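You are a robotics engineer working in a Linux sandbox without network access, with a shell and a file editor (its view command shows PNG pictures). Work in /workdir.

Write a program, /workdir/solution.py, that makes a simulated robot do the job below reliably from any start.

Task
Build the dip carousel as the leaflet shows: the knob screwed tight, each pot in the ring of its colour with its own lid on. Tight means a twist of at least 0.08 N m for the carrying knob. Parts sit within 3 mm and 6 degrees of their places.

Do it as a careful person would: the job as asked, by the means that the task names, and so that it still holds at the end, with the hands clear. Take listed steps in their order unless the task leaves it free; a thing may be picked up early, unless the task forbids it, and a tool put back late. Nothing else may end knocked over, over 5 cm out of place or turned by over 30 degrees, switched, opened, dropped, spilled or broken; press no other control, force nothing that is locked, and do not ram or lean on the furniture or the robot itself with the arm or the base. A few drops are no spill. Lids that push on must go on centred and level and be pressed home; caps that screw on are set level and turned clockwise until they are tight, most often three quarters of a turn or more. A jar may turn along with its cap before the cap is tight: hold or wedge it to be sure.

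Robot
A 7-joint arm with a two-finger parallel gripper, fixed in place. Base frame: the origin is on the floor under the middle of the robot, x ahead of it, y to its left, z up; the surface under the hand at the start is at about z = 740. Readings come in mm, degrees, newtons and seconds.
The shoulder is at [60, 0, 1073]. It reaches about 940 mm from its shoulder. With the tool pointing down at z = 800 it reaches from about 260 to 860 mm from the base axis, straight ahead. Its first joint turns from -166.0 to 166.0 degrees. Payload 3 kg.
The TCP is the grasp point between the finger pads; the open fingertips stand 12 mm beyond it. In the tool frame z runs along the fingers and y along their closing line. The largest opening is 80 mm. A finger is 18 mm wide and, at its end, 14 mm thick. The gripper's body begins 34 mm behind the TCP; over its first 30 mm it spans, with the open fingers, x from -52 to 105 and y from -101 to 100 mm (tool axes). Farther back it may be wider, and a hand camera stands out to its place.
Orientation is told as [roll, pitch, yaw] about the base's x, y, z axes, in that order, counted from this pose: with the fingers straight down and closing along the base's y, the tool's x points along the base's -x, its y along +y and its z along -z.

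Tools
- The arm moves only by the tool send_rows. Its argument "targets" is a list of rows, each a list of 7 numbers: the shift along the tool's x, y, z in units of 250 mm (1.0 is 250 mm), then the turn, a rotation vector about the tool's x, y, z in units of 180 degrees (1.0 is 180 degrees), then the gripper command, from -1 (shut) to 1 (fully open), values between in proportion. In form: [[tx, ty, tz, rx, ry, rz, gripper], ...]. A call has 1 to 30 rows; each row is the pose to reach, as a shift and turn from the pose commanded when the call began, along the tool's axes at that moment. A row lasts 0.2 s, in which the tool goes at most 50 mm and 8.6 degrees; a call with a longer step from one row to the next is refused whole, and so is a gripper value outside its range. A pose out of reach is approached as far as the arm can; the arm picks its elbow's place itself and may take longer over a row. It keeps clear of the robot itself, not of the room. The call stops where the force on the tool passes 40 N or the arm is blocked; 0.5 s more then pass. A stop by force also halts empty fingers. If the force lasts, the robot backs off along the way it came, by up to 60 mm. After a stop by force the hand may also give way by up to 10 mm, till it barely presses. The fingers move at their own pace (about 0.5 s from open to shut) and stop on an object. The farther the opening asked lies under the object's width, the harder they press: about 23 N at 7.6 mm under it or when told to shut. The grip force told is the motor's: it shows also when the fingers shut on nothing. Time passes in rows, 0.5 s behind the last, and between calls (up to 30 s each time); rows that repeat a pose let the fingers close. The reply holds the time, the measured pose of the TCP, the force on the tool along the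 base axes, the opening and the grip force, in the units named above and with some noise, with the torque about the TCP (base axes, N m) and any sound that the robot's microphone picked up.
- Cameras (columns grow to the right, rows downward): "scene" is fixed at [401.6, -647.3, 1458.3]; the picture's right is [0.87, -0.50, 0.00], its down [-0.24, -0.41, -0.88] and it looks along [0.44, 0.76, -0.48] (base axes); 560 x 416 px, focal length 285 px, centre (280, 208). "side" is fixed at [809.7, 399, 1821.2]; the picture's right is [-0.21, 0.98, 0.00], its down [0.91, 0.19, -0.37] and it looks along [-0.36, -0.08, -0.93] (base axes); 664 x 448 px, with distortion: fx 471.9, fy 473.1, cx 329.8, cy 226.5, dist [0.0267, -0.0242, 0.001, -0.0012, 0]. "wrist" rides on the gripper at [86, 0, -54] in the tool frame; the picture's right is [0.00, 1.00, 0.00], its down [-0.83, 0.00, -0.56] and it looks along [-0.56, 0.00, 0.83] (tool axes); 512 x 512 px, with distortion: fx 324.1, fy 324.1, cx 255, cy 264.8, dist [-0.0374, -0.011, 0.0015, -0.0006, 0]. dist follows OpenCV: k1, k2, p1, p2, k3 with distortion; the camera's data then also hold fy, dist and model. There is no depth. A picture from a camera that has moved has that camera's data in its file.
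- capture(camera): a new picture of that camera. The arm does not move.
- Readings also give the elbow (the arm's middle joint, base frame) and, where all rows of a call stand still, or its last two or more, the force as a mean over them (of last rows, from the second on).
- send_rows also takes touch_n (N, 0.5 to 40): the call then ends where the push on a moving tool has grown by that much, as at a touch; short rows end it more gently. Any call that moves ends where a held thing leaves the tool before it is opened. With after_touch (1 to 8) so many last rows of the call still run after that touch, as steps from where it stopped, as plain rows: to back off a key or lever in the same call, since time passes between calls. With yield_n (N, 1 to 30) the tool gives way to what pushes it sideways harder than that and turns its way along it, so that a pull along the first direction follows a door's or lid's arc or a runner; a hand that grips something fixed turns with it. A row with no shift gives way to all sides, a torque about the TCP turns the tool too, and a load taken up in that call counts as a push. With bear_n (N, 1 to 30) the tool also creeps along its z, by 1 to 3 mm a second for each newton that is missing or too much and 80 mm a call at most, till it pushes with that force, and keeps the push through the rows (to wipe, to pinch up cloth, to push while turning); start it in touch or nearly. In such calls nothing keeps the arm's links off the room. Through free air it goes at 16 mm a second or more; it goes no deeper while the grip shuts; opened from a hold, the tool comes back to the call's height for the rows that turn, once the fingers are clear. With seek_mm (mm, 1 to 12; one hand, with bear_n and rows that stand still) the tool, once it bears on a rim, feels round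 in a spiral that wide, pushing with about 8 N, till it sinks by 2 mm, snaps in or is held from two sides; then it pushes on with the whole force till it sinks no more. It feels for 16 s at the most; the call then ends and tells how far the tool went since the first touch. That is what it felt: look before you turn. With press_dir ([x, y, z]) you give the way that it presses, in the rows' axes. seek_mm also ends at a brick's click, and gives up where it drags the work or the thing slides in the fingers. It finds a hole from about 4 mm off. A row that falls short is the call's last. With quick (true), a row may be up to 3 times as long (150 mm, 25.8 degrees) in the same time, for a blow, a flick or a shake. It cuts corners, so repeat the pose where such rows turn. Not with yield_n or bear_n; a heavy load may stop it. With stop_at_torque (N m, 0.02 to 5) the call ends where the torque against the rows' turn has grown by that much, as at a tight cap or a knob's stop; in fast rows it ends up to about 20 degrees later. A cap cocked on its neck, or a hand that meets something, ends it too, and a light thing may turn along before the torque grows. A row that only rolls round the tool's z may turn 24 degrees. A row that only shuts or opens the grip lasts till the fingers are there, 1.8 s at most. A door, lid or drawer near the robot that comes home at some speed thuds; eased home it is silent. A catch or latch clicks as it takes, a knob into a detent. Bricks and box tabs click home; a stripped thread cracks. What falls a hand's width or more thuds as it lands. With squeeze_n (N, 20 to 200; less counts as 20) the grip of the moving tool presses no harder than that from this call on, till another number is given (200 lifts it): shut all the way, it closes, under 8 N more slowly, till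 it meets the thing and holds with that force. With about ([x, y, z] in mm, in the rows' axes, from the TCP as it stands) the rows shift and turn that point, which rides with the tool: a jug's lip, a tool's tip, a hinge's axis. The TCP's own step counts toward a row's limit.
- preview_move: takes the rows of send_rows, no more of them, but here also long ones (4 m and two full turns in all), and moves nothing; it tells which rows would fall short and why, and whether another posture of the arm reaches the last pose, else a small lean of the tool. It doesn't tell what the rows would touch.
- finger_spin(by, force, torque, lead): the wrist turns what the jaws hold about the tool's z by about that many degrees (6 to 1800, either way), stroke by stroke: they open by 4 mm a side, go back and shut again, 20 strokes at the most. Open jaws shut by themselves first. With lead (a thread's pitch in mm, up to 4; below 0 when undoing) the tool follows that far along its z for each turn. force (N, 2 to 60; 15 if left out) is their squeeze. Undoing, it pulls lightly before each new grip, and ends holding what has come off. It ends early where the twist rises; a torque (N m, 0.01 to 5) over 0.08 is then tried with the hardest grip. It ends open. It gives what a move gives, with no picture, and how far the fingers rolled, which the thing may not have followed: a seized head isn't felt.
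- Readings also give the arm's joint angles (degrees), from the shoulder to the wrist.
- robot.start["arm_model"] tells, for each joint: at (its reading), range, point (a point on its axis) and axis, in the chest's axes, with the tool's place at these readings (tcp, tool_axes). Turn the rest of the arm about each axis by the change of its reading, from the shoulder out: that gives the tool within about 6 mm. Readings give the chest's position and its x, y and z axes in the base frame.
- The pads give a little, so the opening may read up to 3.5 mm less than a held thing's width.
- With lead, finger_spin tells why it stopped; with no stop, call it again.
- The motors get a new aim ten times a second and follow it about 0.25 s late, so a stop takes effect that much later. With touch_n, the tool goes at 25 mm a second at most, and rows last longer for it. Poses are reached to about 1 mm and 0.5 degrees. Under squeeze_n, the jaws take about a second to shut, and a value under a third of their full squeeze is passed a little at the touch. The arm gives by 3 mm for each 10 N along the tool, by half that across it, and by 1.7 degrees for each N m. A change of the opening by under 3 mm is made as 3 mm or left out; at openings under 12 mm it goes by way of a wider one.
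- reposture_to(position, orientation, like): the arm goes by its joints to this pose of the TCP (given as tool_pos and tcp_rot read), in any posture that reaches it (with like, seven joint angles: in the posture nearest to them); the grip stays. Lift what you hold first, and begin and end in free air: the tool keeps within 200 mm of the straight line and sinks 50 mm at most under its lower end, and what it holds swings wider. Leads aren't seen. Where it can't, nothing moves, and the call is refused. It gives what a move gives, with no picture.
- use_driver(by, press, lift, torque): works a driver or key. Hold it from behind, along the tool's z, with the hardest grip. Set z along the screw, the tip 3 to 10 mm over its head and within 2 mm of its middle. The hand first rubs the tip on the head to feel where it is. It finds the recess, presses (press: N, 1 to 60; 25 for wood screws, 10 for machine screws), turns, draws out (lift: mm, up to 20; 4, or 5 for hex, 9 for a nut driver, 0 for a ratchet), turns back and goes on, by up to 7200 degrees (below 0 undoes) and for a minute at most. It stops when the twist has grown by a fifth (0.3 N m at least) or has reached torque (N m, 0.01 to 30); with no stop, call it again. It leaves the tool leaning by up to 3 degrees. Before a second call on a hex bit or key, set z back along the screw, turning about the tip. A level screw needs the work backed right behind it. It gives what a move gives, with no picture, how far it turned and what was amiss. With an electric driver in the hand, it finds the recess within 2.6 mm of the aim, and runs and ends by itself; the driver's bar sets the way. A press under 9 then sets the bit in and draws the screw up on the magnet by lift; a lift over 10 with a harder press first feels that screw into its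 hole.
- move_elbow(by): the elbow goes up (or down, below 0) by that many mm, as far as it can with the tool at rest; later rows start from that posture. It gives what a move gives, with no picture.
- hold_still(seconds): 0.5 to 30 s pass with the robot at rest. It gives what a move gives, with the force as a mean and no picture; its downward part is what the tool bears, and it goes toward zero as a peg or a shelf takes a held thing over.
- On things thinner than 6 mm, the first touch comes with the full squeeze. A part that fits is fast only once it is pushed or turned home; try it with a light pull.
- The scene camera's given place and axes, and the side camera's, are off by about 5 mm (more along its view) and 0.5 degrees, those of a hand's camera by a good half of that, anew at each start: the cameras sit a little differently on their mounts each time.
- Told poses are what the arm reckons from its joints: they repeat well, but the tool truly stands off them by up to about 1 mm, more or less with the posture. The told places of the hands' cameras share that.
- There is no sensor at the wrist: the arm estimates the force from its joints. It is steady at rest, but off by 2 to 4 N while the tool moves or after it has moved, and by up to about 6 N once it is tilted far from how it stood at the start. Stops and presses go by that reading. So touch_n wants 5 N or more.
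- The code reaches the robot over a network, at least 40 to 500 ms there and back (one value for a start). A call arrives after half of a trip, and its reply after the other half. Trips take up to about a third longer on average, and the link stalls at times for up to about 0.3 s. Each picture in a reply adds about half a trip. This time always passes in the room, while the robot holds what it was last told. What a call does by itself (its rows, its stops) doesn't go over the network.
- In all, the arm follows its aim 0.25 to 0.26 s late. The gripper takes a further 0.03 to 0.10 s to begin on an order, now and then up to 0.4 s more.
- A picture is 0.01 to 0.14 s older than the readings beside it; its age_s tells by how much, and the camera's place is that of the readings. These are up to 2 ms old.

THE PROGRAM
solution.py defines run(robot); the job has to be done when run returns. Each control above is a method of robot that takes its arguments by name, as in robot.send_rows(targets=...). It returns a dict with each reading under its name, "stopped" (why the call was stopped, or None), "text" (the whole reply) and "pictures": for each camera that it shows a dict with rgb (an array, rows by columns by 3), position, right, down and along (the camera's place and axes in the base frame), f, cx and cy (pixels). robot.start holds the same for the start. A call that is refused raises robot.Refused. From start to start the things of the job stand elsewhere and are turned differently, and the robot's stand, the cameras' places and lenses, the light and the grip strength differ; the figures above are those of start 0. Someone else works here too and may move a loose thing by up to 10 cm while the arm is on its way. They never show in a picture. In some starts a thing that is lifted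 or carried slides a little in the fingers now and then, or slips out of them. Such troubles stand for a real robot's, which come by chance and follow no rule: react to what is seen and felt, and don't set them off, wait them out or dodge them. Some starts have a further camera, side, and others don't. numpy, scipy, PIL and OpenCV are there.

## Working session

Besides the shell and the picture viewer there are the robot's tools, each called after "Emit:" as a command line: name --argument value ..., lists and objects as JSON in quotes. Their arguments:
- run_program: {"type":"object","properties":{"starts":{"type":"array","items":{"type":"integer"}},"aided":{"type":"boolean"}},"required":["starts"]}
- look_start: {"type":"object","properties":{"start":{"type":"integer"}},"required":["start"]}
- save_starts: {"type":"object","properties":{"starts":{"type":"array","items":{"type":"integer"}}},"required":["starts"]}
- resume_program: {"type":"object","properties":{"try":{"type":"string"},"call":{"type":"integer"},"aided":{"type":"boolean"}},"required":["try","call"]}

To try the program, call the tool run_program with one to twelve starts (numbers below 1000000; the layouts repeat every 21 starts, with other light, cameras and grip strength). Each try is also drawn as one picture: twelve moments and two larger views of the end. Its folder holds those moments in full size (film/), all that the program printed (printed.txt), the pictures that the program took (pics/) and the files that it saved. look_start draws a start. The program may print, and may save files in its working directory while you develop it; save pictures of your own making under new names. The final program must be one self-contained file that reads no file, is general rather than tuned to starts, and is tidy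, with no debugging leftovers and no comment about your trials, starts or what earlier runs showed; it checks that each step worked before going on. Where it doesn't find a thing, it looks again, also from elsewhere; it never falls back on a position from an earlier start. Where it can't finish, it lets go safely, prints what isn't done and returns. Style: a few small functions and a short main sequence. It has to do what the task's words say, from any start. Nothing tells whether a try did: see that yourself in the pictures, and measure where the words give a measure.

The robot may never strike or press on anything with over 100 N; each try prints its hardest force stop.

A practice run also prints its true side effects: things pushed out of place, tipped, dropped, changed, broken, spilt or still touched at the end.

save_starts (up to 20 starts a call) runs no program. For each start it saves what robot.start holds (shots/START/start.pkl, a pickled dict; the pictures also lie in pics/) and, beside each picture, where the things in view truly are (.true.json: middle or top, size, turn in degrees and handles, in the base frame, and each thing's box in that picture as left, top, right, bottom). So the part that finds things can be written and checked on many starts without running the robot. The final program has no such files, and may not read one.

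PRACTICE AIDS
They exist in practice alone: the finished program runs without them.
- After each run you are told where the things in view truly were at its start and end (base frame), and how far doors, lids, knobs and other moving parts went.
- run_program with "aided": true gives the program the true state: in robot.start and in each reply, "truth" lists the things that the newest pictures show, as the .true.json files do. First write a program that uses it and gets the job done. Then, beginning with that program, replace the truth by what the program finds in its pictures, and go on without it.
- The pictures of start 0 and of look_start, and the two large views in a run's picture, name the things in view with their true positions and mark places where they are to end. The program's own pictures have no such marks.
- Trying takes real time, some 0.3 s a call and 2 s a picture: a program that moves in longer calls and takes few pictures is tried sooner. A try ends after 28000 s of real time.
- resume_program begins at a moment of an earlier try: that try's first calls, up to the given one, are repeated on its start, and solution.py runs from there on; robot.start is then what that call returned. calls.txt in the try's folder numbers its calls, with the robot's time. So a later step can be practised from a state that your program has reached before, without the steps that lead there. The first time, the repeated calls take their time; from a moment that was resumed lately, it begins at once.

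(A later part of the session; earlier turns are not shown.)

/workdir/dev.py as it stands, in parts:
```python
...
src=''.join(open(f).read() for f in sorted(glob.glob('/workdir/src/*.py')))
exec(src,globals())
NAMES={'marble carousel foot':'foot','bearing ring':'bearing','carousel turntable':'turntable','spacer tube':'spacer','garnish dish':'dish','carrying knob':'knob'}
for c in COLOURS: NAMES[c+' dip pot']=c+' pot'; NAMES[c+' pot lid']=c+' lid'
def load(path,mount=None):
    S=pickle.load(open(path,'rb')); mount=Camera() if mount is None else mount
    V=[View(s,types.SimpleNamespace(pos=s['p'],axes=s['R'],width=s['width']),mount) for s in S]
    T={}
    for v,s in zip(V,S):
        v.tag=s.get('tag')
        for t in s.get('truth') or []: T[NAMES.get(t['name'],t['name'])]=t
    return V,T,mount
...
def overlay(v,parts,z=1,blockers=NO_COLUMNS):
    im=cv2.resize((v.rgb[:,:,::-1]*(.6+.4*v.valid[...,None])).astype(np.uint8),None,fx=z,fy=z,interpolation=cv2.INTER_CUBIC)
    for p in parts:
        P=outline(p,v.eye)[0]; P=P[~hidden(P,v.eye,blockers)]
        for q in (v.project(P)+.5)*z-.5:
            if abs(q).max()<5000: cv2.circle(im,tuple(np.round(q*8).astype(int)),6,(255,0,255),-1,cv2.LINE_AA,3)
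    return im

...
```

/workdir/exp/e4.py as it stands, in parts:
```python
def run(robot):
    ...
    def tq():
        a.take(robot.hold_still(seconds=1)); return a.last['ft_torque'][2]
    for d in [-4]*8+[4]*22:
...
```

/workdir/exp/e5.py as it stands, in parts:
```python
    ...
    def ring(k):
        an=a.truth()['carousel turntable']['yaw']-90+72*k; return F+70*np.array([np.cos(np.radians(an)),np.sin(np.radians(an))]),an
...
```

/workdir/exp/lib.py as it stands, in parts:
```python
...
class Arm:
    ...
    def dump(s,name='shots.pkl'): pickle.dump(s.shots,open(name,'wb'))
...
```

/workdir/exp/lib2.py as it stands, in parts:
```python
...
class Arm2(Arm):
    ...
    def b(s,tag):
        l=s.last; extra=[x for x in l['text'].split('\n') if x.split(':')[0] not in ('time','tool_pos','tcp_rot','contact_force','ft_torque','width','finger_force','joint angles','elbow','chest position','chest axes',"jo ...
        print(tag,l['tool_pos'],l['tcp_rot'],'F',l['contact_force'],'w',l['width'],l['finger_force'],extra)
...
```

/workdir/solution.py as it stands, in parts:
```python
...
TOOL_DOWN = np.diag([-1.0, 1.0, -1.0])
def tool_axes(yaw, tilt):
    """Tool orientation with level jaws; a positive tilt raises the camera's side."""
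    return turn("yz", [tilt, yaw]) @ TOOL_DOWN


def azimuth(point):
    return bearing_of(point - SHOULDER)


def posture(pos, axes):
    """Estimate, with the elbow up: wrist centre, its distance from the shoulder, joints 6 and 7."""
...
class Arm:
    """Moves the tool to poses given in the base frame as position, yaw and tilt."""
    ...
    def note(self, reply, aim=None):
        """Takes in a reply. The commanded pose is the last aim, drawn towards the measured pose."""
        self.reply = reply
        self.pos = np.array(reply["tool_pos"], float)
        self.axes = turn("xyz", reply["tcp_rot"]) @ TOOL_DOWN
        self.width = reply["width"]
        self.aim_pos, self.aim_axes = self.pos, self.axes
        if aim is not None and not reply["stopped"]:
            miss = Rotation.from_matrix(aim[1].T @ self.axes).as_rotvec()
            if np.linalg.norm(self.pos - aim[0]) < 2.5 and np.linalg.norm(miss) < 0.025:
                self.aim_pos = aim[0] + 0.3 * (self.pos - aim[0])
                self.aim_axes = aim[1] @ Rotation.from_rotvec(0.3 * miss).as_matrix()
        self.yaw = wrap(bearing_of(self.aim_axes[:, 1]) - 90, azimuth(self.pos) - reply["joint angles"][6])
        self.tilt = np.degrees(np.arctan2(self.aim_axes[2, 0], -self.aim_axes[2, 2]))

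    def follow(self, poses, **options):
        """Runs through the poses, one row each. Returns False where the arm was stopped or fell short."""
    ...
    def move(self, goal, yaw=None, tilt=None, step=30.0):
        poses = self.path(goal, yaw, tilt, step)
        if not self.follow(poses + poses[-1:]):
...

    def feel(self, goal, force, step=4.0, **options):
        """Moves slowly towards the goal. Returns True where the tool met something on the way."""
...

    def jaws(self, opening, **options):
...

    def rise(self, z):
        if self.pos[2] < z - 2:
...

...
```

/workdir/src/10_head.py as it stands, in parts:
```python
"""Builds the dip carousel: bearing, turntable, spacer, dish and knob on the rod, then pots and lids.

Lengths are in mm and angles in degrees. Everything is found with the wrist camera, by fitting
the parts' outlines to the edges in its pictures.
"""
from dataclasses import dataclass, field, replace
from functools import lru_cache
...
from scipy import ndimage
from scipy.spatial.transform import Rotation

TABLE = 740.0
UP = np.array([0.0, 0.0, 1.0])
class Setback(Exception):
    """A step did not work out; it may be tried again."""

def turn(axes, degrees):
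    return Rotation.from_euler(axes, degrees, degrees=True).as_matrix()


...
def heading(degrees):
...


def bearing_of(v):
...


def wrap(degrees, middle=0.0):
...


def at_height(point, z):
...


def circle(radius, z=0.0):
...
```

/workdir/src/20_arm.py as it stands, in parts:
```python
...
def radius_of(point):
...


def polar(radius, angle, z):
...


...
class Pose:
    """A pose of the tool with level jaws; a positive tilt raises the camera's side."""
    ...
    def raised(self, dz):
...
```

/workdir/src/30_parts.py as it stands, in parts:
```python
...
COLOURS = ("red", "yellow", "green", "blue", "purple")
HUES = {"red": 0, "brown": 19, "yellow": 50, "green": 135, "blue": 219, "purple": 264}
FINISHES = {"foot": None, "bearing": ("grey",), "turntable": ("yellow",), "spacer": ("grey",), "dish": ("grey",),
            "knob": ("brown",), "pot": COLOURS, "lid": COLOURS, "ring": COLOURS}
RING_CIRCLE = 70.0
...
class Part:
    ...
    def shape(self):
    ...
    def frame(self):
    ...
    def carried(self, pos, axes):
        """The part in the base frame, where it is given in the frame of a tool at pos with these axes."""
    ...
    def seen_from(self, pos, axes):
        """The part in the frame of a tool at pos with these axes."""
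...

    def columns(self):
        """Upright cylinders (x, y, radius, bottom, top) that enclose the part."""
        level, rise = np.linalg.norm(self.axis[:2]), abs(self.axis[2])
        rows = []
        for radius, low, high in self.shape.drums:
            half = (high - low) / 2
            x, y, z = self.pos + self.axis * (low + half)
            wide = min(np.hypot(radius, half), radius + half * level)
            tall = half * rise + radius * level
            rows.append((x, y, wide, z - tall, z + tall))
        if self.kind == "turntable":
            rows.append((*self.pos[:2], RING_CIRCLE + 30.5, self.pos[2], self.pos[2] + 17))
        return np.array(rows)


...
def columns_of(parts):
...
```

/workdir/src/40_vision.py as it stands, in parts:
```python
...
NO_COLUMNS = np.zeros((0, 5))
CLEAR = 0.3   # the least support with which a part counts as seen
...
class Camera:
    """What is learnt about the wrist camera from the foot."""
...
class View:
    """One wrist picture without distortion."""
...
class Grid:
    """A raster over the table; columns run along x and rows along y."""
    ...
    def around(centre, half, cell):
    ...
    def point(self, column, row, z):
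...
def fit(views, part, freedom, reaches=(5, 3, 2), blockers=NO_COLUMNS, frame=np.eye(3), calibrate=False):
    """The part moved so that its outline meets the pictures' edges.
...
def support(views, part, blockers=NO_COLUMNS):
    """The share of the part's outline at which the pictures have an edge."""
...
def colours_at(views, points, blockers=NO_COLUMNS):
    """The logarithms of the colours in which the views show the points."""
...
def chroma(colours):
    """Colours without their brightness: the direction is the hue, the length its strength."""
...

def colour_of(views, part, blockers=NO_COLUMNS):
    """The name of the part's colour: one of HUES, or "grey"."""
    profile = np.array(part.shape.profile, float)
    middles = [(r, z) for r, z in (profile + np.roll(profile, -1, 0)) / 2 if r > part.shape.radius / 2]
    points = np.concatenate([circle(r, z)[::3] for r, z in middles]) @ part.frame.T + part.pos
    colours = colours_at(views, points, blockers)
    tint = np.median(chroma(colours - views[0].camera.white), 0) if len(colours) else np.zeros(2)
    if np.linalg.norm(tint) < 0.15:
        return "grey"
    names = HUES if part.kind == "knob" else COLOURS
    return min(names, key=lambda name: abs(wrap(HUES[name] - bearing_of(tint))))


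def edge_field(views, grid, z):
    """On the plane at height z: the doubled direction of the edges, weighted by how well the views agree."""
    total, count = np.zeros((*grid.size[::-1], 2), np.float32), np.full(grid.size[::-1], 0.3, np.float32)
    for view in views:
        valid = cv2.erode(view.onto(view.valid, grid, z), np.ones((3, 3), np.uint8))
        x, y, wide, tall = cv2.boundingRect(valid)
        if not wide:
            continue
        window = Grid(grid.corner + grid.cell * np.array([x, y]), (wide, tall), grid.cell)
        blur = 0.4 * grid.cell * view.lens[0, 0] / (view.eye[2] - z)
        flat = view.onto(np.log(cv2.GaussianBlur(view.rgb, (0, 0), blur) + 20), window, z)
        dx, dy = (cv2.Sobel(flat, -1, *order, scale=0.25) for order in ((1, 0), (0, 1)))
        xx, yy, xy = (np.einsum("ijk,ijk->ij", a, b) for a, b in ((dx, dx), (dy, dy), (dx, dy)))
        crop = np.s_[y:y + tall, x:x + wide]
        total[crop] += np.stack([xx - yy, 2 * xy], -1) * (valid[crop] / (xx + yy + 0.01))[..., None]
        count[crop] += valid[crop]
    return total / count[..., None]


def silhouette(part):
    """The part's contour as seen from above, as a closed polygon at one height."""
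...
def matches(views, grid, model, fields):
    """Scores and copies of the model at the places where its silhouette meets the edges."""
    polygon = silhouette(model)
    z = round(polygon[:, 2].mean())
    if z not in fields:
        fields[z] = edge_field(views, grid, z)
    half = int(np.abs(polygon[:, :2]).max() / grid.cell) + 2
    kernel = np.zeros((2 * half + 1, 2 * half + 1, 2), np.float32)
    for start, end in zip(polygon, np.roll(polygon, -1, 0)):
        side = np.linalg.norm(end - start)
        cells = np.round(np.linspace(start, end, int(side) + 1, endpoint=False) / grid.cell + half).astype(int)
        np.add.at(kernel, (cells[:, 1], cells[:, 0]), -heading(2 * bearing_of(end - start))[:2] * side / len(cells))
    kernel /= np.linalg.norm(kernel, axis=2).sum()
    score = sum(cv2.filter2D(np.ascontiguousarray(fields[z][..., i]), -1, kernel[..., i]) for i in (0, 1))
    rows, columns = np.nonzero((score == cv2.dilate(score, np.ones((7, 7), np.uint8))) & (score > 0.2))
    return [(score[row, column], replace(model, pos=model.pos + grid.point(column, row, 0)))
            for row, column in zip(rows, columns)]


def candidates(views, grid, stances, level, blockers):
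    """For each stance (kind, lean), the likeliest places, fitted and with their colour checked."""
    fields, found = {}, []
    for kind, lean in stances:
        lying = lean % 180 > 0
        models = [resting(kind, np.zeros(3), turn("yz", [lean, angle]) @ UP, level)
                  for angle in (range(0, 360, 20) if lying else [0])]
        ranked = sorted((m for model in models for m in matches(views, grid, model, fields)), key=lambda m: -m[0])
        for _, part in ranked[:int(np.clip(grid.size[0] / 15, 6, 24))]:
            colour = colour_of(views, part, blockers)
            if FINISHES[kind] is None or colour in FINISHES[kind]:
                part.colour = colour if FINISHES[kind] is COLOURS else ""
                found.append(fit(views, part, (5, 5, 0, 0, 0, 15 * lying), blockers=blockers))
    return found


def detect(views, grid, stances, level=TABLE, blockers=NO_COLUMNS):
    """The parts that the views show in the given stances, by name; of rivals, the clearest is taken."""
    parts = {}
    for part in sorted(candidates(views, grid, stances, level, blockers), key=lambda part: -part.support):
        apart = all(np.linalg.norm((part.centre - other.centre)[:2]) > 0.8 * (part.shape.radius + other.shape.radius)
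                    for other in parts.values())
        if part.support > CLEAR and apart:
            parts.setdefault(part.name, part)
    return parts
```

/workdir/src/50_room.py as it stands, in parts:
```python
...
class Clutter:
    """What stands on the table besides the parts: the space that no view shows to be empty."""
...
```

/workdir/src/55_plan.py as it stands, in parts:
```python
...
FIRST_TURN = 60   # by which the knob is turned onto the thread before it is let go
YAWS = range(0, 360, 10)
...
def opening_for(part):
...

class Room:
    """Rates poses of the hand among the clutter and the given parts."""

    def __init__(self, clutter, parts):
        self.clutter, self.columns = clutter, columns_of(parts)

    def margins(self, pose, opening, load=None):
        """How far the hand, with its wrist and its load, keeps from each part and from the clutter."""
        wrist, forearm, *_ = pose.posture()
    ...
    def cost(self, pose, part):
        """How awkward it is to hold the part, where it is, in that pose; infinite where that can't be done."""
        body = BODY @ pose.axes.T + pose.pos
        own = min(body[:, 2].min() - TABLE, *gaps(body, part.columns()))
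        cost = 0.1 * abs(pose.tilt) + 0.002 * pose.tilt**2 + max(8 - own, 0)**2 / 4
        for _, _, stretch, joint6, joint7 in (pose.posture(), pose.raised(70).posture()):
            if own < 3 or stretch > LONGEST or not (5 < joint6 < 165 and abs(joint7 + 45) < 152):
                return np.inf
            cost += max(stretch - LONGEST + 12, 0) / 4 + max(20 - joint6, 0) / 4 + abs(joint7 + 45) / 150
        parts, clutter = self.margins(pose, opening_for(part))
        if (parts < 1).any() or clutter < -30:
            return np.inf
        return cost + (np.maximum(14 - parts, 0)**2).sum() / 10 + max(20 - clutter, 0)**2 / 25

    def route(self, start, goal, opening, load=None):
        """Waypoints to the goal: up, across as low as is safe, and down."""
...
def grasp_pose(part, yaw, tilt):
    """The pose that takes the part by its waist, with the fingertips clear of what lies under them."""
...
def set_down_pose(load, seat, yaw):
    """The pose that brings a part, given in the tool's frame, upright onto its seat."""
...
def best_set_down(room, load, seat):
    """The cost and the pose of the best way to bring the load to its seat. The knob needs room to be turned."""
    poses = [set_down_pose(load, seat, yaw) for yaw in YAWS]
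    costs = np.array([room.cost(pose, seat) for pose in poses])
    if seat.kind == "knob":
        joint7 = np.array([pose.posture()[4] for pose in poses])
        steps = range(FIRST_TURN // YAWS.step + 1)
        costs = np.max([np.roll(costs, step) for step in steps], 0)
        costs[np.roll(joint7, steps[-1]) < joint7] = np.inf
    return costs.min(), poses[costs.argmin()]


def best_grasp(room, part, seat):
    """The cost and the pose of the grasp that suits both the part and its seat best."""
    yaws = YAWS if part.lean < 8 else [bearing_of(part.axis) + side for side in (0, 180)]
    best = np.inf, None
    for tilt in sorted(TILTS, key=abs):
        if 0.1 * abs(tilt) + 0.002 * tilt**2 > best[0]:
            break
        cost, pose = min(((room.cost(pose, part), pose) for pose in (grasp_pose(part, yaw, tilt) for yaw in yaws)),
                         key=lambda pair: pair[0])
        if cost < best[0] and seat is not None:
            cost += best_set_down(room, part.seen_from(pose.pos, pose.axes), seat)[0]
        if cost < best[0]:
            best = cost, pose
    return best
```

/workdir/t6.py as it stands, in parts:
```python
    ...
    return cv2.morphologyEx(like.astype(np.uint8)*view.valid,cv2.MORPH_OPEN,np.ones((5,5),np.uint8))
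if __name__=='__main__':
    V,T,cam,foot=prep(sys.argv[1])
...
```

```bash
cd /workdir; python - <<'E'
s=open('src/55_plan.py').read()
s=s.replace('''        joint7 = np.array([pose.posture()[4] for pose in poses])
        steps = range(FIRST_TURN // YAWS.step + 1)
        costs = np.max([np.roll(costs, step) for step in steps], 0)
        costs[np.roll(joint7, steps[-1]) < joint7] = np.inf
''','''        costs = np.max([np.roll(costs, step) for step in range(FIRST_TURN // YAWS.step + 1)], 0)
''')
s=s.replace('''        cost = 0.1 * abs(pose.tilt) + 0.002 * pose.tilt**2 + max(8 - own, 0)**2 / 4
''','''        cost = tilt_cost(pose.tilt) + max(8 - own, 0)**2 / 4
''')
s=s.replace("if 0.1 * abs(tilt) + 0.002 * tilt**2 > best[0]:","if 2 * tilt_cost(tilt) > best[0] and part.lean < 8:")
s=s.replace('''class Room:''','''def tilt_cost(tilt):
    return 0.5 * min(abs(tilt), 10) + 0.003 * tilt**2 if abs(tilt) < 66 else np.inf


class Room:''')
open('src/55_plan.py','w').write(s)
s=open('src/40_vision.py').read()
a=s.index('def colour_of('); b=s.index('def edge_field(')
s=s[:a]+'''def tint_of(views, part, blockers=NO_COLUMNS):
    profile = np.array(part.shape.profile, float)
    middles = [(r, z) for r, z in (profile + np.roll(profile, -1, 0)) / 2 if r > part.shape.radius / 2]
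    points = np.concatenate([circle(r, z)[::3] for r, z in middles]) @ part.frame.T + part.pos
    colours = colours_at(views, points, blockers)
    return np.median(chroma(colours - views[0].camera.white), 0) if len(colours) else np.zeros(2)


def colour_of(views, part, blockers=NO_COLUMNS):
    """The name of the part's colour: one of HUES, or "grey"."""
    tint = tint_of(views, part, blockers)
    if np.linalg.norm(tint) < 0.15:
        return "grey"
    names = HUES if part.kind == "knob" else COLOURS
    return min(names, key=lambda name: abs(wrap(HUES[name] - bearing_of(tint))))


'''+s[b:]
s=s.replace('''    polygon = silhouette(model)
    z = round''','''    model = replace(model, pos=model.pos - at_height(model.centre, 0))
    polygon = silhouette(model)
    z = round''')
s=s.replace('''    return [(score[row, column], replace(model, pos=model.pos + grid.point(column, row, 0)))
            for row, column in zip(rows, columns)]
''','''    return [(score[row, column], replace(model, pos=model.pos + grid.point(column, row, 0)))
            for row, column in zip(rows, columns)]


def likeliest(scored, count):
    return [part for _, part in sorted(scored, key=lambda pair: -pair[0])[:count]]


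def clearest(parts):
    return max(parts, key=lambda part: part.support)


def refind(views, part, span, freedom, blockers=NO_COLUMNS):
    """The part, looked for within span of its last place."""
    grid = Grid.around(part.centre, span + part.shape.radius + 8, 1.5)
    near = [(score, guess) for score, guess in matches(views, grid, part, {})
            if np.linalg.norm(guess.centre - part.centre) < span]
    return clearest(fit(views, guess, freedom, (6, 4, 3, 2), blockers) for guess in [part] + likeliest(near, 3))
''')
s=s.replace('''        ranked = sorted((m for model in models for m in matches(views, grid, model, fields)), key=lambda m: -m[0])
        for _, part in ranked[:int(np.clip(grid.size[0] / 15, 6, 24))]:
''','''        for part in likeliest([pair for model in models for pair in matches(views, grid, model, fields)], 24):
''')
s=s.replace('''    parts = {}
    for part in sorted(candidates(views, grid, stances, level, blockers), key=lambda part: -part.support):
        apart = all(np.linalg.norm((part.centre - other.centre)[:2]) > 0.8 * (part.shape.radius + other.shape.radius)
                    for other in parts.values())
        if part.support > CLEAR and apart:
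''','''    parts = {}
    for part in sorted(candidates(views, grid, stances, level, columns_of(fixed)), key=lambda part: -part.support):
        if part.support > CLEAR and not any(part.overlaps(other) for other in [*fixed, *parts.values()]):
''').replace("def detect(views, grid, stances, level=TABLE, blockers=NO_COLUMNS):","def detect(views, grid, stances, level=TABLE, fixed=()):")
s+='''def find_rings(views, centre, blockers):
    """The turntable's five rings by colour; centre is the middle of the face that they stand on."""
    def rings(angle):
        return [Part("ring", centre + RING_CIRCLE * heading(angle + 72 * i)) for i in range(5)]

    angle = max(np.arange(0, 72, 1.2), key=lambda a: sum(support(views, ring, blockers) for ring in rings(a)))
    found = [fit(views, ring, (1.5, 1.5, 1.5, 0, 0, 0), (3, 2), blockers) for ring in rings(angle)]
    angles = [wrap(bearing_of(ring.pos - centre) - 72 * i, angle) for i, ring in enumerate(found)]
    angle = np.average(angles, weights=[ring.support**2 + 1e-6 for ring in found])
    hues = np.array([bearing_of(tint_of(views, ring, blockers)) for ring in found])
    _, order = linear_sum_assignment(np.abs(wrap(np.array([HUES[c] for c in COLOURS])[:, None] - hues)))
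    return {colour: replace(rings(angle)[i], colour=colour, support=found[i].support) for colour, i in zip(COLOURS, order)}


'''
open('src/40_vision.py','w').write(s)
s=open('src/30_parts.py').read()
s=s.replace('''    def columns(self):''','''    def overlaps(self, other):
        apart = np.abs(self.centre - other.centre)
        return (np.linalg.norm(apart[:2]) < 0.8 * (self.shape.radius + other.shape.radius)
                and self.columns()[0, 3] < other.columns()[0, 4] - 2)

    def columns(self):''')
s=s.replace(', "ring": COLOURS}','}')
open('src/30_parts.py','w').write(s)
E
sed -i 's/^from scipy.spatial.transform import Rotation/from scipy.optimize import linear_sum_assignment\nfrom scipy.spatial.transform import Rotation/' src/10_head.py
cat > src/60_job.py <<'E'
# ---------------------------------------------------------------- the job

STACK = ("bearing", "turntable", "spacer", "dish", "knob")
ORDER = (*STACK, *(f"{colour} {kind}" for kind in ("pot", "lid") for colour in COLOURS))
SEAT_HEIGHTS = {"bearing": 26, "turntable": 40, "spacer": 66, "dish": 116, "knob": 129, "pot": 49, "lid": 87}
MOUTH_HEIGHTS = {"pot": 57, "lid": 93}   # where a part enters its seat; all others enter at the rod's top
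ROD_HEIGHT, TIGHT_KNOB_HEIGHT, PITCH = 132, 122, 1.25
STANCES = [(kind, 0) for kind in SEAT_HEIGHTS] + [("knob", 90), ("spacer", 90), ("pot", 90)]
HOVER = 60.0   # above a grasp


class Job:
    """The robot and what it knows of the table."""

    def __init__(self, robot):
        self.robot, self.arm, self.camera = robot, Arm(robot), Camera()
        self.foot = self.clutter = None
        self.loose, self.seated, self.rings = {}, {}, {}
        self.load = None   # the held part, in the tool's frame

    def others(self, name=None):
        return [part for part in (self.foot, *self.loose.values(), *self.seated.values()) if part.name != name]

    def look(self, *poses):
        """Views from the poses, or from here."""
        views = []
        for pose in poses or [None]:
            if pose is not None:
                self.arm.move(pose)
            views.append(View(self.robot.capture(camera="wrist")["pictures"]["wrist"], self.arm, self.camera))
        return views

    def travel(self, goal, name=None):
        room = Room(self.clutter, self.others(name))
        self.arm.move(*room.route(self.arm.pose, goal, self.arm.opening, self.load))

    def seat(self, name):
        """The part as it is to stand."""
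        *colour, kind = name.split()
        under = {"pot": self.rings, "lid": self.seated}.get(kind)
        centre = self.foot if under is None else under[name.replace("lid", "pot").removesuffix(" pot" * (kind == "pot"))]
        return Part(kind, at_height(centre.pos, self.foot.pos[2] + SEAT_HEIGHTS[kind]), colour="".join(colour))


def viewpoint(target, yaw, tilt, distance):
    """The pose in which the camera looks at the target from that far."""
    camera = np.array([86.0, 0, -54]) + distance * np.array([-0.56, 0, 0.83])
    return Pose(target - tool_axes(yaw, tilt) @ camera, yaw, tilt)


def lookouts(radius, angles, tilt):
    return [Pose(polar(radius, angle, LOOKOUT), angle, tilt) for angle in angles]


def calibrate(job, foot):
    """Looks at the foot from all sides, to learn its place and the camera's error. Returns the views."""
    target, ahead = foot.pos + 60 * UP, azimuth(foot.pos)
    job.camera.mount[:] = 0
    views = job.look(*(viewpoint(target, ahead + yaw, tilt, 230) for yaw, tilt in ((-85, 10), (0, 20), (85, 10), (175, 0))))
    foot = refind(views[1:2], foot, 30, (10, 10, 0, 0, 0, 0))
    foot = fit(views, foot, (10, 10, 5, 0, 0, 0), (12, 8, 6, 4, 3, 2, 2), calibrate=True)
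    dbg("calib", foot.pos, job.camera.mount[:3], np.degrees(job.camera.mount[3:]), [support([view], foot) for view in views])  #dbg
    if min(support([view], foot) for view in views) < CLEAR:
        raise Setback("the foot is not where it seemed to be")
    job.foot = foot
    job.camera.white = np.median(colours_at(views, foot.pos + circle(50, 26)), 0)
    return views


def find_foot(job):
    views = []
    for pose in lookouts(400, (30, 0, 60, -30, 90, -60), 5):
        job.arm.rise(LOOKOUT)
        views += job.look(pose)
        foot = detect(views, Grid.around(polar(300, 0, 0), 900, 4.0), [("foot", 0)]).get("foot")
        if foot is not None:
            with suppress(Setback):
                return calibrate(job, foot)
    raise Setback("the foot was not found")


def survey(job, views=()):
    """Finds all loose parts and the clutter. While a part is missing, it looks from further places."""
    views, ahead = list(views), azimuth(job.foot.pos)
    wanted = [name for name in ORDER if name not in job.seated]
    stances = [(kind, lean) for kind, lean in STANCES if any(name.endswith(kind) for name in wanted)]
    fixed = [job.foot, *job.seated.values()]
    rounds = [lookouts(400, ahead + np.array([40, 12, -16, -44]), 5) + lookouts(620, ahead + np.arange(-45, 31, 18.75), 10),
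              lookouts(700, ahead + np.array([20, -5, -30, -55]), 0) + lookouts(470, ahead + np.arange(-70, 51, 30), 25)]
    job.arm.rise(LOOKOUT)
    for poses in rounds:
        views += job.look(*poses)
        found = detect(views, Grid.around(polar(500, ahead, 0), 720, 2.5), stances, job.foot.pos[2], fixed)
        job.loose = {name: found[name] for name in wanted if name in found}
        dbg("survey", {name: round(part.support, 2) for name, part in job.loose.items()}, "missing", set(wanted) - set(found))  #dbg
        if len(job.loose) == len(wanted):
            break
    if job.clutter is None:
        job.clutter = Clutter(views, job.others(), job.foot)


def release_place(seat, grasp_height):
    """Where the part is let go: on its seat, or as far down the rod as the palm allows."""
    if seat.kind not in STACK:
        return seat
    lowest = seat.pos[2] - SEAT_HEIGHTS[seat.kind] + ROD_HEIGHT - 29 - grasp_height
    return replace(seat, pos=at_height(seat.pos, max(seat.pos[2], lowest)))


def confirm(job, views, name):
    """Checks that the part and its neighbours are still where they were. Returns the part's exact place."""
    old = job.loose[name]
    part = refind(views, old, 25, (5, 5, 0, 0, 0, 15 * (old.lean > 30)), columns_of(job.others(name)))
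    dbg("confirm", name, part.support, part.centre - old.centre, truth_gap(part))  #dbg
    if part.support < CLEAR or colour_of(views, part) not in ((part.colour,) if part.colour else FINISHES[part.kind]):
        raise Lost(f"the {name} is not where it was")
    job.loose[name] = part
    return part


def pick(job, name):
    arm, part = job.arm, job.loose[name]
    room = Room(job.clutter, job.others(name))
    cost, grasp = best_grasp(room, part, release_place(job.seat(name), part.shape.waist[1]))
    if grasp is None:
        raise Setback(f"there is no room to take the {name}")
    dbg("pick", name, "cost", cost, "yaw-az", wrap(grasp.yaw - azimuth(grasp.pos)), "tilt", grasp.tilt, "r", radius_of(grasp.pos))  #dbg
    arm.opening = opening_for(part)
    job.travel(grasp.raised(HOVER))
    part = confirm(job, job.look(), name)
    yaw = grasp.yaw if part.lean < 8 else grasp.yaw + wrap(2 * (bearing_of(part.axis) - grasp.yaw)) / 2
    grasp = grasp_pose(part, yaw, grasp.tilt)
    arm.move(grasp.raised(HOVER - 15))
    if arm.feel(grasp, 10, step=5):
        raise Setback(f"the hand met something on its way to the {name}")
    arm.jaws(0)
    dbg("grip", arm.width, arm.pos - grasp.pos, "q", arm.reply["joint angles"][4:], grasp.posture()[3:])  #dbg
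    if not -4 < arm.width - 2 * part.shape.waist[0] < 2:
        raise Setback(f"the jaws did not close on the {name}")
    load = part.seen_from(arm.pos, arm.axes)
    load.pos[1] = load.axis[1] = 0
    job.load = load
    dbg_load(job, "gripped")  #dbg
    del job.loose[name]
    arm.move(grasp.raised(HOVER))


def check_load(job, views):
    """Finds how the part lies in the jaws now."""
    arm = job.arm
    part = job.load.carried(arm.pos, arm.axes)
    part = fit(views, part, (2, 0.3, 2, 0.5, 4, 0.5), (8, 5, 3, 2), frame=arm.axes)
    return part.seen_from(arm.pos, arm.axes)


def place(job, name):
    arm, seat = job.arm, job.seat(name)
    depth = -job.load.pos @ job.load.axis
    _, pose = best_set_down(Room(job.clutter, job.others()), job.load, release_place(seat, depth))
    mouth = job.foot.pos[2] + MOUTH_HEIGHTS.get(seat.kind, ROD_HEIGHT)

    def pose_at(z):
        return set_down_pose(job.load, replace(seat, pos=at_height(seat.pos, z)), pose.yaw)

    job.travel(pose_at(mouth + 15))
    dbg_load(job, "hover")  #dbg
    arm.move(pose_at(mouth + 4))
    end = release_place(seat, depth).pos[2]
    on_seat = end == seat.pos[2]
    touched = arm.feel(pose_at(end - 3 * on_seat), 8, step=3)
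    height = job.load.carried(arm.pos, arm.axes).pos[2]
    dbg("down", name, "yaw-az", wrap(pose.yaw - azimuth(pose.pos)), "tilt", pose.tilt, touched, "above end", height - end, arm.reply["contact_force"], "q", arm.reply["joint angles"][4:], pose.posture()[3:], truth_of(name))  #dbg
    if height > end + 2 and height > mouth - 5:
        raise Setback(f"the {name} does not go in")
    if seat.kind == "knob":
        start = arm.pose
        arm.follow([set_down_pose(job.load, job.load.carried(start.pos, start.axes), start.yaw - angle)
                    for angle in range(3, FIRST_TURN + 1, 3)])
        dbg("turned", arm.reply["stopped"], arm.reply["contact_force"], truth_of(name))  #dbg
    arm.jaws(opening_for(seat))
    job.load = None
    job.seated[name] = seat
    arm.move(arm.pose.raised(HOVER))


def inspect(job, name):
    """Looks at the carousel from two sides; updates the places of its parts and checks the named one."""
    target, ahead = job.foot.pos + 60 * UP, azimuth(job.foot.pos)
    yaws = sorted((ahead - 85, ahead + 85), key=lambda yaw: abs(yaw - job.arm.pose.yaw))
    poses = [viewpoint(target, yaw, -10, 270) for yaw in yaws]
    job.travel(poses[0])
    views = job.look() + job.look(poses[1])
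    if "turntable" in job.seated:
        blockers = columns_of([part for part in job.seated.values() if part.kind != "turntable"])
        rings = find_rings(views, job.seat("turntable").pos + 9 * UP, blockers)
        for part in job.seated.values():
            if part.colour:
                part.pos = part.pos + rings[part.colour].pos - job.rings[part.colour].pos
        job.rings = rings
        dbg("rings", bearing_of(rings["red"].pos - job.foot.pos), [ring.support for ring in rings.values()])  #dbg
    seat = job.seated[name]
    above = [part for part in job.seated.values() if part.name != name and part.kind != "turntable" and part.centre[2] > seat.pos[2]]
    part = fit(views, seat, (2, 2, 3, 3, 3, 0), blockers=columns_of(above))
    dbg("inspect", name, part.support, part.pos - seat.pos, part.lean, truth_of(name))  #dbg
    if name not in STACK:
        seat.pos = at_height(part.pos, seat.pos[2])


def screw_knob(job):
    arm, knob = job.arm, job.seated["knob"]
    ahead = azimuth(knob.pos)
    grasp = grasp_pose(knob, ahead + 45, 0)
    arm.opening = opening_for(knob)
    job.travel(grasp.raised(HOVER))
    arm.feel(grasp, 10)
    for _ in range(8):
        arm.note(job.robot.finger_spin(by=540, force=25, torque=0.2, lead=PITCH))
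        dbg("spin", arm.reply["stopped"], arm.reply["text"].split("\n")[-1], arm.pos, arm.pose.yaw, arm.pose.tilt, arm.width, truth_of("knob"))  #dbg
        if "torque asked" in arm.reply["text"]:
            break
        arm.move(replace(grasp.at(arm.pos[2]), yaw=arm.pose.yaw))
    knob.pos = at_height(knob.pos, job.foot.pos[2] + TIGHT_KNOB_HEIGHT)
    grasp = grasp_pose(knob, arm.pose.yaw, 0)
    arm.move(grasp)
    arm.jaws(0)
    arm.follow([replace(grasp, yaw=grasp.yaw - angle) for angle in range(2, 49, 2)], stop_at_torque=0.3)
    dbg("tighten", arm.reply["stopped"], arm.pose.yaw - grasp.yaw, arm.reply["ft_torque"], truth_of("knob"))  #dbg
    arm.jaws(opening_for(knob))
    arm.move(grasp.raised(HOVER))


def run(robot):
    job = Job(robot)
    survey(job, find_foot(job))
    for name in ORDER:
        for _ in range(4):
            try:
                pick(job, name)
                break
            except Lost as why:
                print(why)
                survey(job)
        place(job, name)
        inspect(job, name)
        if name == "knob":
            screw_knob(job)
            inspect(job, name)
    job.arm.rise(LOOKOUT)
E
python - <<'E'
s=open('/workdir/src/10_head.py').read()
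s=s.replace("from dataclasses","from contextlib import suppress\nfrom dataclasses")
s=s.replace('''def turn(axes''','''class Lost(Setback):
    """A part is not where it was thought to be."""


def turn(axes''')
open('/workdir/src/10_head.py','w').write(s)
E
cat > exp/devtail.py <<'E'


# ---- dev only
import pickle, traceback, time as _time
NAMES={'marble carousel foot':'foot','bearing ring':'bearing','carousel turntable':'turntable','spacer tube':'spacer','garnish dish':'dish','carrying knob':'knob'}
for _c in COLOURS: NAMES[_c+' dip pot']=_c+' pot'; NAMES[_c+' pot lid']=_c+' lid'
_S={'T':{}, 'shots':[], 'n':0, 't':0}
def _fmt(a):
    if isinstance(a,(float,np.floating)): return f'{a:.2f}'
    if isinstance(a,np.ndarray) and a.ndim==0: return f'{float(a):.2f}'
    if isinstance(a,(list,tuple,np.ndarray)): return '['+' '.join(_fmt(x) for x in a)+']'
    return str(a)[:400]
def dbg(*a): print(f"#{_S['n']} p{len(_S['shots'])} t{_S['t']:.0f}",' '.join(_fmt(x) for x in a))
def truth_of(n):
    t=_S['T'].get(n); return '' if t is None else f"T{[int(x) for x in t['centre']]} y{t['yaw']:.0f} t{t['tilt']}"
def truth_gap(p):
    t=_S['T'].get(p.name); return '' if t is None else p.centre-t['centre']
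def dbg_load(job,tag):
    v=job.look(); l=check_load(job,v); o=job.load
    dbg('   load',tag,l.support,'dpos',l.pos-o.pos,'dtilt',np.degrees(np.arctan2(l.axis[0],-l.axis[2])-np.arctan2(o.axis[0],-o.axis[2])))
    _S['shots'][-1].update(tag=tag,load=(o.kind,o.colour,o.pos.copy(),o.axis.copy()))
class _Rec:
    def __init__(s,r): s.r=r; s.start=r.start; s.Refused=r.Refused; s.last=r.start; s.keep(r.start)
    def keep(s,rep):
        for t in rep.get('truth') or []: _S['T'][NAMES.get(t['name'],t['name'])]=t
        if 'tool_pos' in rep: s.last=rep; _S['t']=rep['time']
    def __getattr__(s,n):
        f=getattr(s.r,n)
        def g(**k):
            rep=f(**k); _S['n']+=1; s.keep(rep)
            if n=='capture':
                d=dict(rep['pictures'][k['camera']]); d['rgb']=cv2.imencode('.png',d['rgb'])[1]
                d.update(p=np.array(s.last['tool_pos']),R=turn('xyz',s.last['tcp_rot'])@TOOL_DOWN,width=s.last['width'],truth=rep.get('truth'),n=_S['n']); _S['shots'].append(d)
            elif rep.get('stopped') and 'as much as was asked' not in rep['stopped']: dbg('STOP',n,rep['stopped'],rep.get('tool_pos'),rep.get('width'))
            for l in rep['text'].split('\n'):
                if 'sound' in l or 'heard' in l: dbg('SOUND',l)
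            return rep
        return g
_run=run
def run(robot):
    try: _run(_Rec(robot))
    except Exception: traceback.print_exc(file=__import__('sys').stdout)
    pickle.dump(_S['shots'],open('shots.pkl','wb'))
    dbg('cpu',_time.process_time())
    print('.\n'*0,end='')
E
cat > build.sh <<'E'
#!/bin/bash
# ./build.sh dev | final
cd /workdir
if [ "$1" = final ]; then cat src/*.py | grep -v '#dbg$' > solution.py; else cat src/*.py exp/devtail.py > solution.py; fi
python -c "import ast;ast.parse(open('/workdir/solution.py').read())" && wc -l solution.py
E
chmod +x build.sh; ./build.sh dev
python - <<'E'
s=open('/workdir/dev.py').read()
s=s.replace("exec(src,globals())","exec(src,globals())\ndef dbg(*a): pass")
s=s.replace("    V=[View","    for s in S:\n        if s['rgb'].ndim<3: s['rgb']=cv2.imdecode(s['rgb'],1)\n    V=[View")
s=s.replace("v.tag=s.get('tag')","v.tag=s.get('tag'); v.raw=s")
open('/workdir/dev.py','w').write(s)
E
python t8.py | cut -c1-260
```

```text
1143 solution.py
start42 11.2 bbea:6+9 t-20 ttur:16+10 t40 sspa:12+1 t0 ddis:0+0 t0 knob NONE rpot:0+24 t0 ypot:1+13 t0 gpot:3+9 t5 bpot:7+7 t-15 ppot:8+6 t-15 rlid:2+15 t0 ylid:0+4 t0 glid:5+6 t5 blid:2+5 t0 plid:0+4 t0
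start44 9.4 bbea:6+8 t5 ttur:0+8 t0 sspa:5+4 t5 ddis:2+0 t0 kkno:12+12 t45 rpot:0+10 t0 ypot:13+13 t0 gpot:5+9 t5 bpot:3+11 t-5 ppot:6+6 t-15 rlid:5+7 t5 ylid:6+7 t5 glid:0+3 t0 blid:0+5 t0 plid:3+5 t0
start46 7.9 bbea:0+7 t0 ttur:6+9 t-15 sspa:0+1 t0 ddis:0+0 t0 kkno:11+16 t-30 rpot:3+10 t0 ypot:0+12 t0 gpot:3+10 t-5 bpot:3+9 t-5 ppot:7+6 t-15 rlid:1+4 t0 ylid:1+4 t0 glid:2+4 t0 blid:1+5 t0 plid:1+5 t0
start48 6.5 bbea:0+8 t0 ttur:5+8 t5 sspa:0+2 t0 ddis:0+0 t0 knob NONE rpot:8+9 t-25 ypot:1+12 t0 gpot:3+9 t5 bpot:0+11 t0 ppot:6+6 t-15 rlid:8+11 t-20 ylid:1+4 t0 glid:0+3 t0 blid:1+5 t0 plid:0+5 t0
start50 6.2 bbea:0+8 t0 ttur:9+9 t30 sspa:0+2 t0 ddis:5+3 t-5 knob NONE rpot:0+10 t0 ypot:1+12 t0 gpot:20+14 t55 bpot:3+9 t-5 ppot:6+6 t-15 rlid:2+4 t0 ylid:1+4 t0 glid:4+4 t0 blid:3+5 t0 plid:0+4 t0
start53 7.1 bbea:0+8 t0 ttur:4+9 t-5 sspa:0+1 t0 ddis:0+0 t0 kkno:0+0 t0 rpot:0+10 t0 ypot:0+12 t0 gpot:3+10 t5 bpot:7+6 t-15 ppot:6+6 t-15 rlid:0+4 t0 ylid:1+3 t0 glid:2+4 t0 blid:4+5 t0 plid:0+4 t0
start58 6.7 bbea:0+8 t0 ttur:11+9 t35 sspa:8+7 t20 ddis:5+3 t-5 knob NONE rpot:0+13 t0 ypot:0+12 t0 gpot:23+13 t50 bpot:6+6 t-15 ppot:6+6 t-15 rlid:0+7 t0 ylid:2+3 t0 glid:2+4 t0 blid:3+5 t0 plid:0+4 t0
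```

Emit:
run_program --starts '[44]' --aided true

```text
start 44: the program ran to its end; ended at 190 s after 100 calls; force stops 0; side effects: dc dish is still touched; picture: runs/012_start44/film.png
truly, at the start (base frame, mm): bearing ring middle [398.0, 140.0, 747.0], turned -50.0 degrees; carousel turntable middle [134.0, 642.0, 753.0], turned 34.0 degrees; spacer tube middle [156.0, 337.0, 765.0], turned -54.0 degrees; garnish dish middle [319.0, 532.0, 747.0], turned -79.0 degrees; red dip pot middle [708.0, 116.0, 762.0], turned 100.0 degrees; red pot lid middle [343.0, 223.0, 755.0], turned 15.0 degrees; yellow dip pot middle [742.0, 336.0, 762.0], turned -108.0 degrees; yellow pot lid middle [221.0, 271.0, 755.0], turned -81.0 degrees; green dip pot middle [531.0, 339.0, 762.0], turned -39.0 degrees; green pot lid middle [557.0, 117.0, 755.0], turned 111.0 degrees; blue dip pot middle [481.0, 283.0, 762.0], turned 137.0 degrees; blue pot lid middle [621.0, 197.0, 755.0], turned -26.0 degrees; purple dip pot middle [819.0, 269.0, 762.0], turned 116.0 degrees; purple pot lid middle [474.0, 35.0, 755.0], turned 165.0 degrees; carrying knob middle [345.0, 105.0, 756.0], turned 122.0 degrees; juice pan middle [700.0, -133.0, 755.0], turned -20.0 degrees
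truly, at the end (base frame, mm): bearing ring middle [396.0, 382.0, 773.0], turned -10.0 degrees; carousel turntable middle [397.0, 382.0, 793.0], turned -6.0 degrees; spacer tube middle [396.0, 382.0, 831.0], turned -84.0 degrees; garnish dish middle [396.0, 384.0, 878.0], turned 44.0 degrees; red dip pot middle [708.0, 116.0, 762.0], turned 100.0 degrees; red pot lid middle [343.0, 223.0, 755.0], turned 15.0 degrees; yellow dip pot middle [742.0, 336.0, 762.0], turned -108.0 degrees; yellow pot lid middle [221.0, 271.0, 755.0], turned -81.0 degrees; green dip pot middle [531.0, 339.0, 762.0], turned -39.0 degrees; green pot lid middle [557.0, 117.0, 755.0], turned 111.0 degrees; blue dip pot middle [481.0, 283.0, 762.0], turned 137.0 degrees; blue pot lid middle [621.0, 197.0, 755.0], turned -26.0 degrees; purple dip pot middle [819.0, 269.0, 762.0], turned 116.0 degrees; purple pot lid middle [474.0, 35.0, 755.0], turned 165.0 degrees; carrying knob middle [345.0, 105.0, 756.0], turned 122.0 degrees; marble carousel foot middle [396.0, 382.0, 806.0], turned -45.0 degrees
   load gripped 0.26 dpos [-0.85 0.02 0.21] dtilt 0.87
#40 p17 t75    load hover 0.66 dpos [-0.16 0.19 -0.34] dtilt 0.10
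#42 p17 t80 down bearing yaw-az 51.20 tilt 5.00 False above end -0.27 [-0.50 -0.30 0.70] q [-30.00 36.60 -28.60] [32.71 -44.70] T[396, 382, 835] y-10 t0
#49 p19 t93 inspect bearing 0.69 [0.78 0.06 -0.59] 0.26 T[396, 382, 773] y-10 t0
#49 p19 t93 pick turntable cost 7.53 yaw-az 46.58 tilt 0 r 647.26
#52 p20 t102 confirm turntable 0.41 [-0.14 0.01 0.00] [0.03 1.01 0.27]
#55 p20 t106 grip 29.80 [-0.33 -0.41 -0.17] q [-61.30 52.40 -13.10] [33.63 -46.57]
#56 p21 t106    load gripped 0.39 dpos [-1.10 -0.05 -0.03] dtilt 0.40
#59 p22 t112    load hover 0.36 dpos [0.20 0.04 -0.34] dtilt 0.37
#61 p22 t118 down turntable yaw-az 41.25 tilt 0.00 False above end 0.13 [-2.10 -0.80 -1.30] q [-51.30 41.10 -6.50] [27.72 -41.25] T[396, 382, 833] y-6 t0
#68 p24 t131 rings -95.95 [0.79 0.73 0.77 0.72 0.79]
#68 p24 t131 inspect turntable 0.61 [1.06 0.18 0.27] 0.61 T[397, 382, 793] y-6 t0
#68 p24 t131 pick spacer cost 5.41 yaw-az 45.91 tilt 0 r 351.10
#71 p25 t140 confirm spacer 0.44 [-0.18 0.15 0.00] [0.07 0.79 0.27]
#74 p25 t145 grip 25.30 [0.03 -0.59 0.03] q [-35.80 7.40 -19.80] [5.08 -45.88]
#75 p26 t145    load gripped 0.43 dpos [0.04 -0.11 -0.45] dtilt -0.04
#78 p27 t150    load hover 0.30 dpos [0.50 0.06 0.29] dtilt -0.29
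#81 p27 t158 down spacer yaw-az 41.28 tilt 0.00 False above end 0.10 [-1.20 -0.20 8.80] q [-18.40 29.70 -28.20] [28.36 -41.28] T[396, 382, 831] y-84 t0
#88 p29 t171 rings -95.93 [0.79 0.76 0.77 0.76 0.78]
#88 p29 t171 inspect spacer 0.62 [-0.07 0.06 -0.29] 0.07 T[396, 382, 831] y-84 t0
#88 p29 t171 pick dish cost 1.96 yaw-az -94.09 tilt 0 r 592.61
#90 p30 t175 confirm dish 0.68 [-0.54 0.17 0.00] [-0.57 1.21 0.27]
#93 p30 t180 grip 63.70 [-0.23 -0.11 -0.07] q [-18.00 27.30 106.30] [26.23 94.14]
#94 p31 t180    load gripped 0.50 dpos [-0.02 0.40 -0.35] dtilt 0.21
#98 p32 t188    load hover 0.29 dpos [-0.56 0.01 -0.91] dtilt 0.84
#100 p32 t190 down dish yaw-az 41.26 tilt 0.10 True above end 15.00 [0.20 -0.20 0.90] q [-12.90 34.40 -32.50] [31.45 -41.14] T[396, 384, 878] y44 t2
Traceback (most recent call last):
  File "solution.py", line 1139, in run
    try: _run(_Rec(robot))
         ~~~~^^^^^^^^^^^^^
  File "solution.py", line 1093, in run
    place(job, name)
    ~~~~~^^^^^^^^^^^
  File "solution.py", line 1024, in place
    raise Setback(f"the {name} does not go in")
<run_path>.Setback: the dish does not go in
#100 p32 t190 cpu 17.62
```

```bash
cd /workdir; head -8 runs/012_start44/printed.txt | cut -c1-300; cat > show.py <<'E'
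from dev import *
import sys
def session(run):
    V,T,cam=load(f'runs/{run}/shots.pkl')
    import re
    l=[l for l in open(f'runs/{run}/printed.txt') if ' calib ' in l][-1]; a=[np.array(x.split(),float) for x in re.findall(r'\[([^\]]*)\]',l)]
    cam.mount[:]=np.r_[a[1],np.radians(a[2])]
    V,T,cam=load(f'runs/{run}/shots.pkl',cam); foot=Part('foot',a[0]); cam.white=np.median(colours_at(V[:6],foot.pos+circle(50,26)),0)
    return V,T,cam,foot
def held(v):
    k,c,p,a=v.raw['load']; return Part(k,p.copy(),a.copy(),c).carried(v.raw['p'],v.raw['R'])
def sheet(ims,n=4,name='v/m.png'):
    ims=list(ims)
    while len(ims)%n: ims.append(ims[0]*0)
    cv2.imwrite(name,np.vstack([np.hstack(ims[i:i+n]) for i in range(0,len(ims),n)]))
if __name__=='__main__':
    V,T,cam,foot=session(sys.argv[1]); ims=[]
    for i in sys.argv[2:]:
        v=V[int(i)-1]; im=overlay(v,[held(v)] if 'load' in v.raw else [],1); cv2.putText(im,i,(5,20),0,.7,(0,255,255),2); ims.append(im)
    sheet(ims,min(4,len(ims)))
E
python show.py 012_start44 16 21 26 31 17 22 27 32
```

```text
#11 p5 t20 calib [395.90 383.07 740.27] [0.73 1.73 2.55] [-0.15 0.26 0.06] [0.68 0.57 0.72 0.69]
#30 p14 t46 survey {'bearing': 0.71, 'turntable': 0.81, 'spacer': 0.67, 'dish': 0.72, 'knob': 0.48, 'red pot': 0.58, 'yellow pot': 0.71, 'green pot': 0.64, 'blue pot': 0.69, 'purple pot': 0.67, 'red lid': 0.7, 'yellow lid': 0.68, 'green lid': 0.64, 'blue lid': 0.65, 'purple lid': 0.66} missing set()
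#30 p14 t46 pick bearing cost 14.11 yaw-az 37.34 tilt 5 r 367.05
#33 p15 t65 confirm bearing 0.65 [-0.22 0.19 0.00] [0.48 1.63 0.27]
#36 p15 t70 grip 42.60 [0.32 0.37 0.05] q [-39.20 12.40 -6.30] [9.33 -21.05]
#37 p16 t70    load gripped 0.26 dpos [-0.85 0.02 0.21] dtilt 0.87
#40 p17 t75    load hover 0.66 dpos [-0.16 0.19 -0.34] dtilt 0.10
#42 p17 t80 down bearing yaw-az 51.20 tilt 5.00 False above end -0.27 [-0.50 -0.30 0.70] q [-30.00 36.60 -28.60] [32.71 -44.70] T[396, 382, 835] y-10 t0
```

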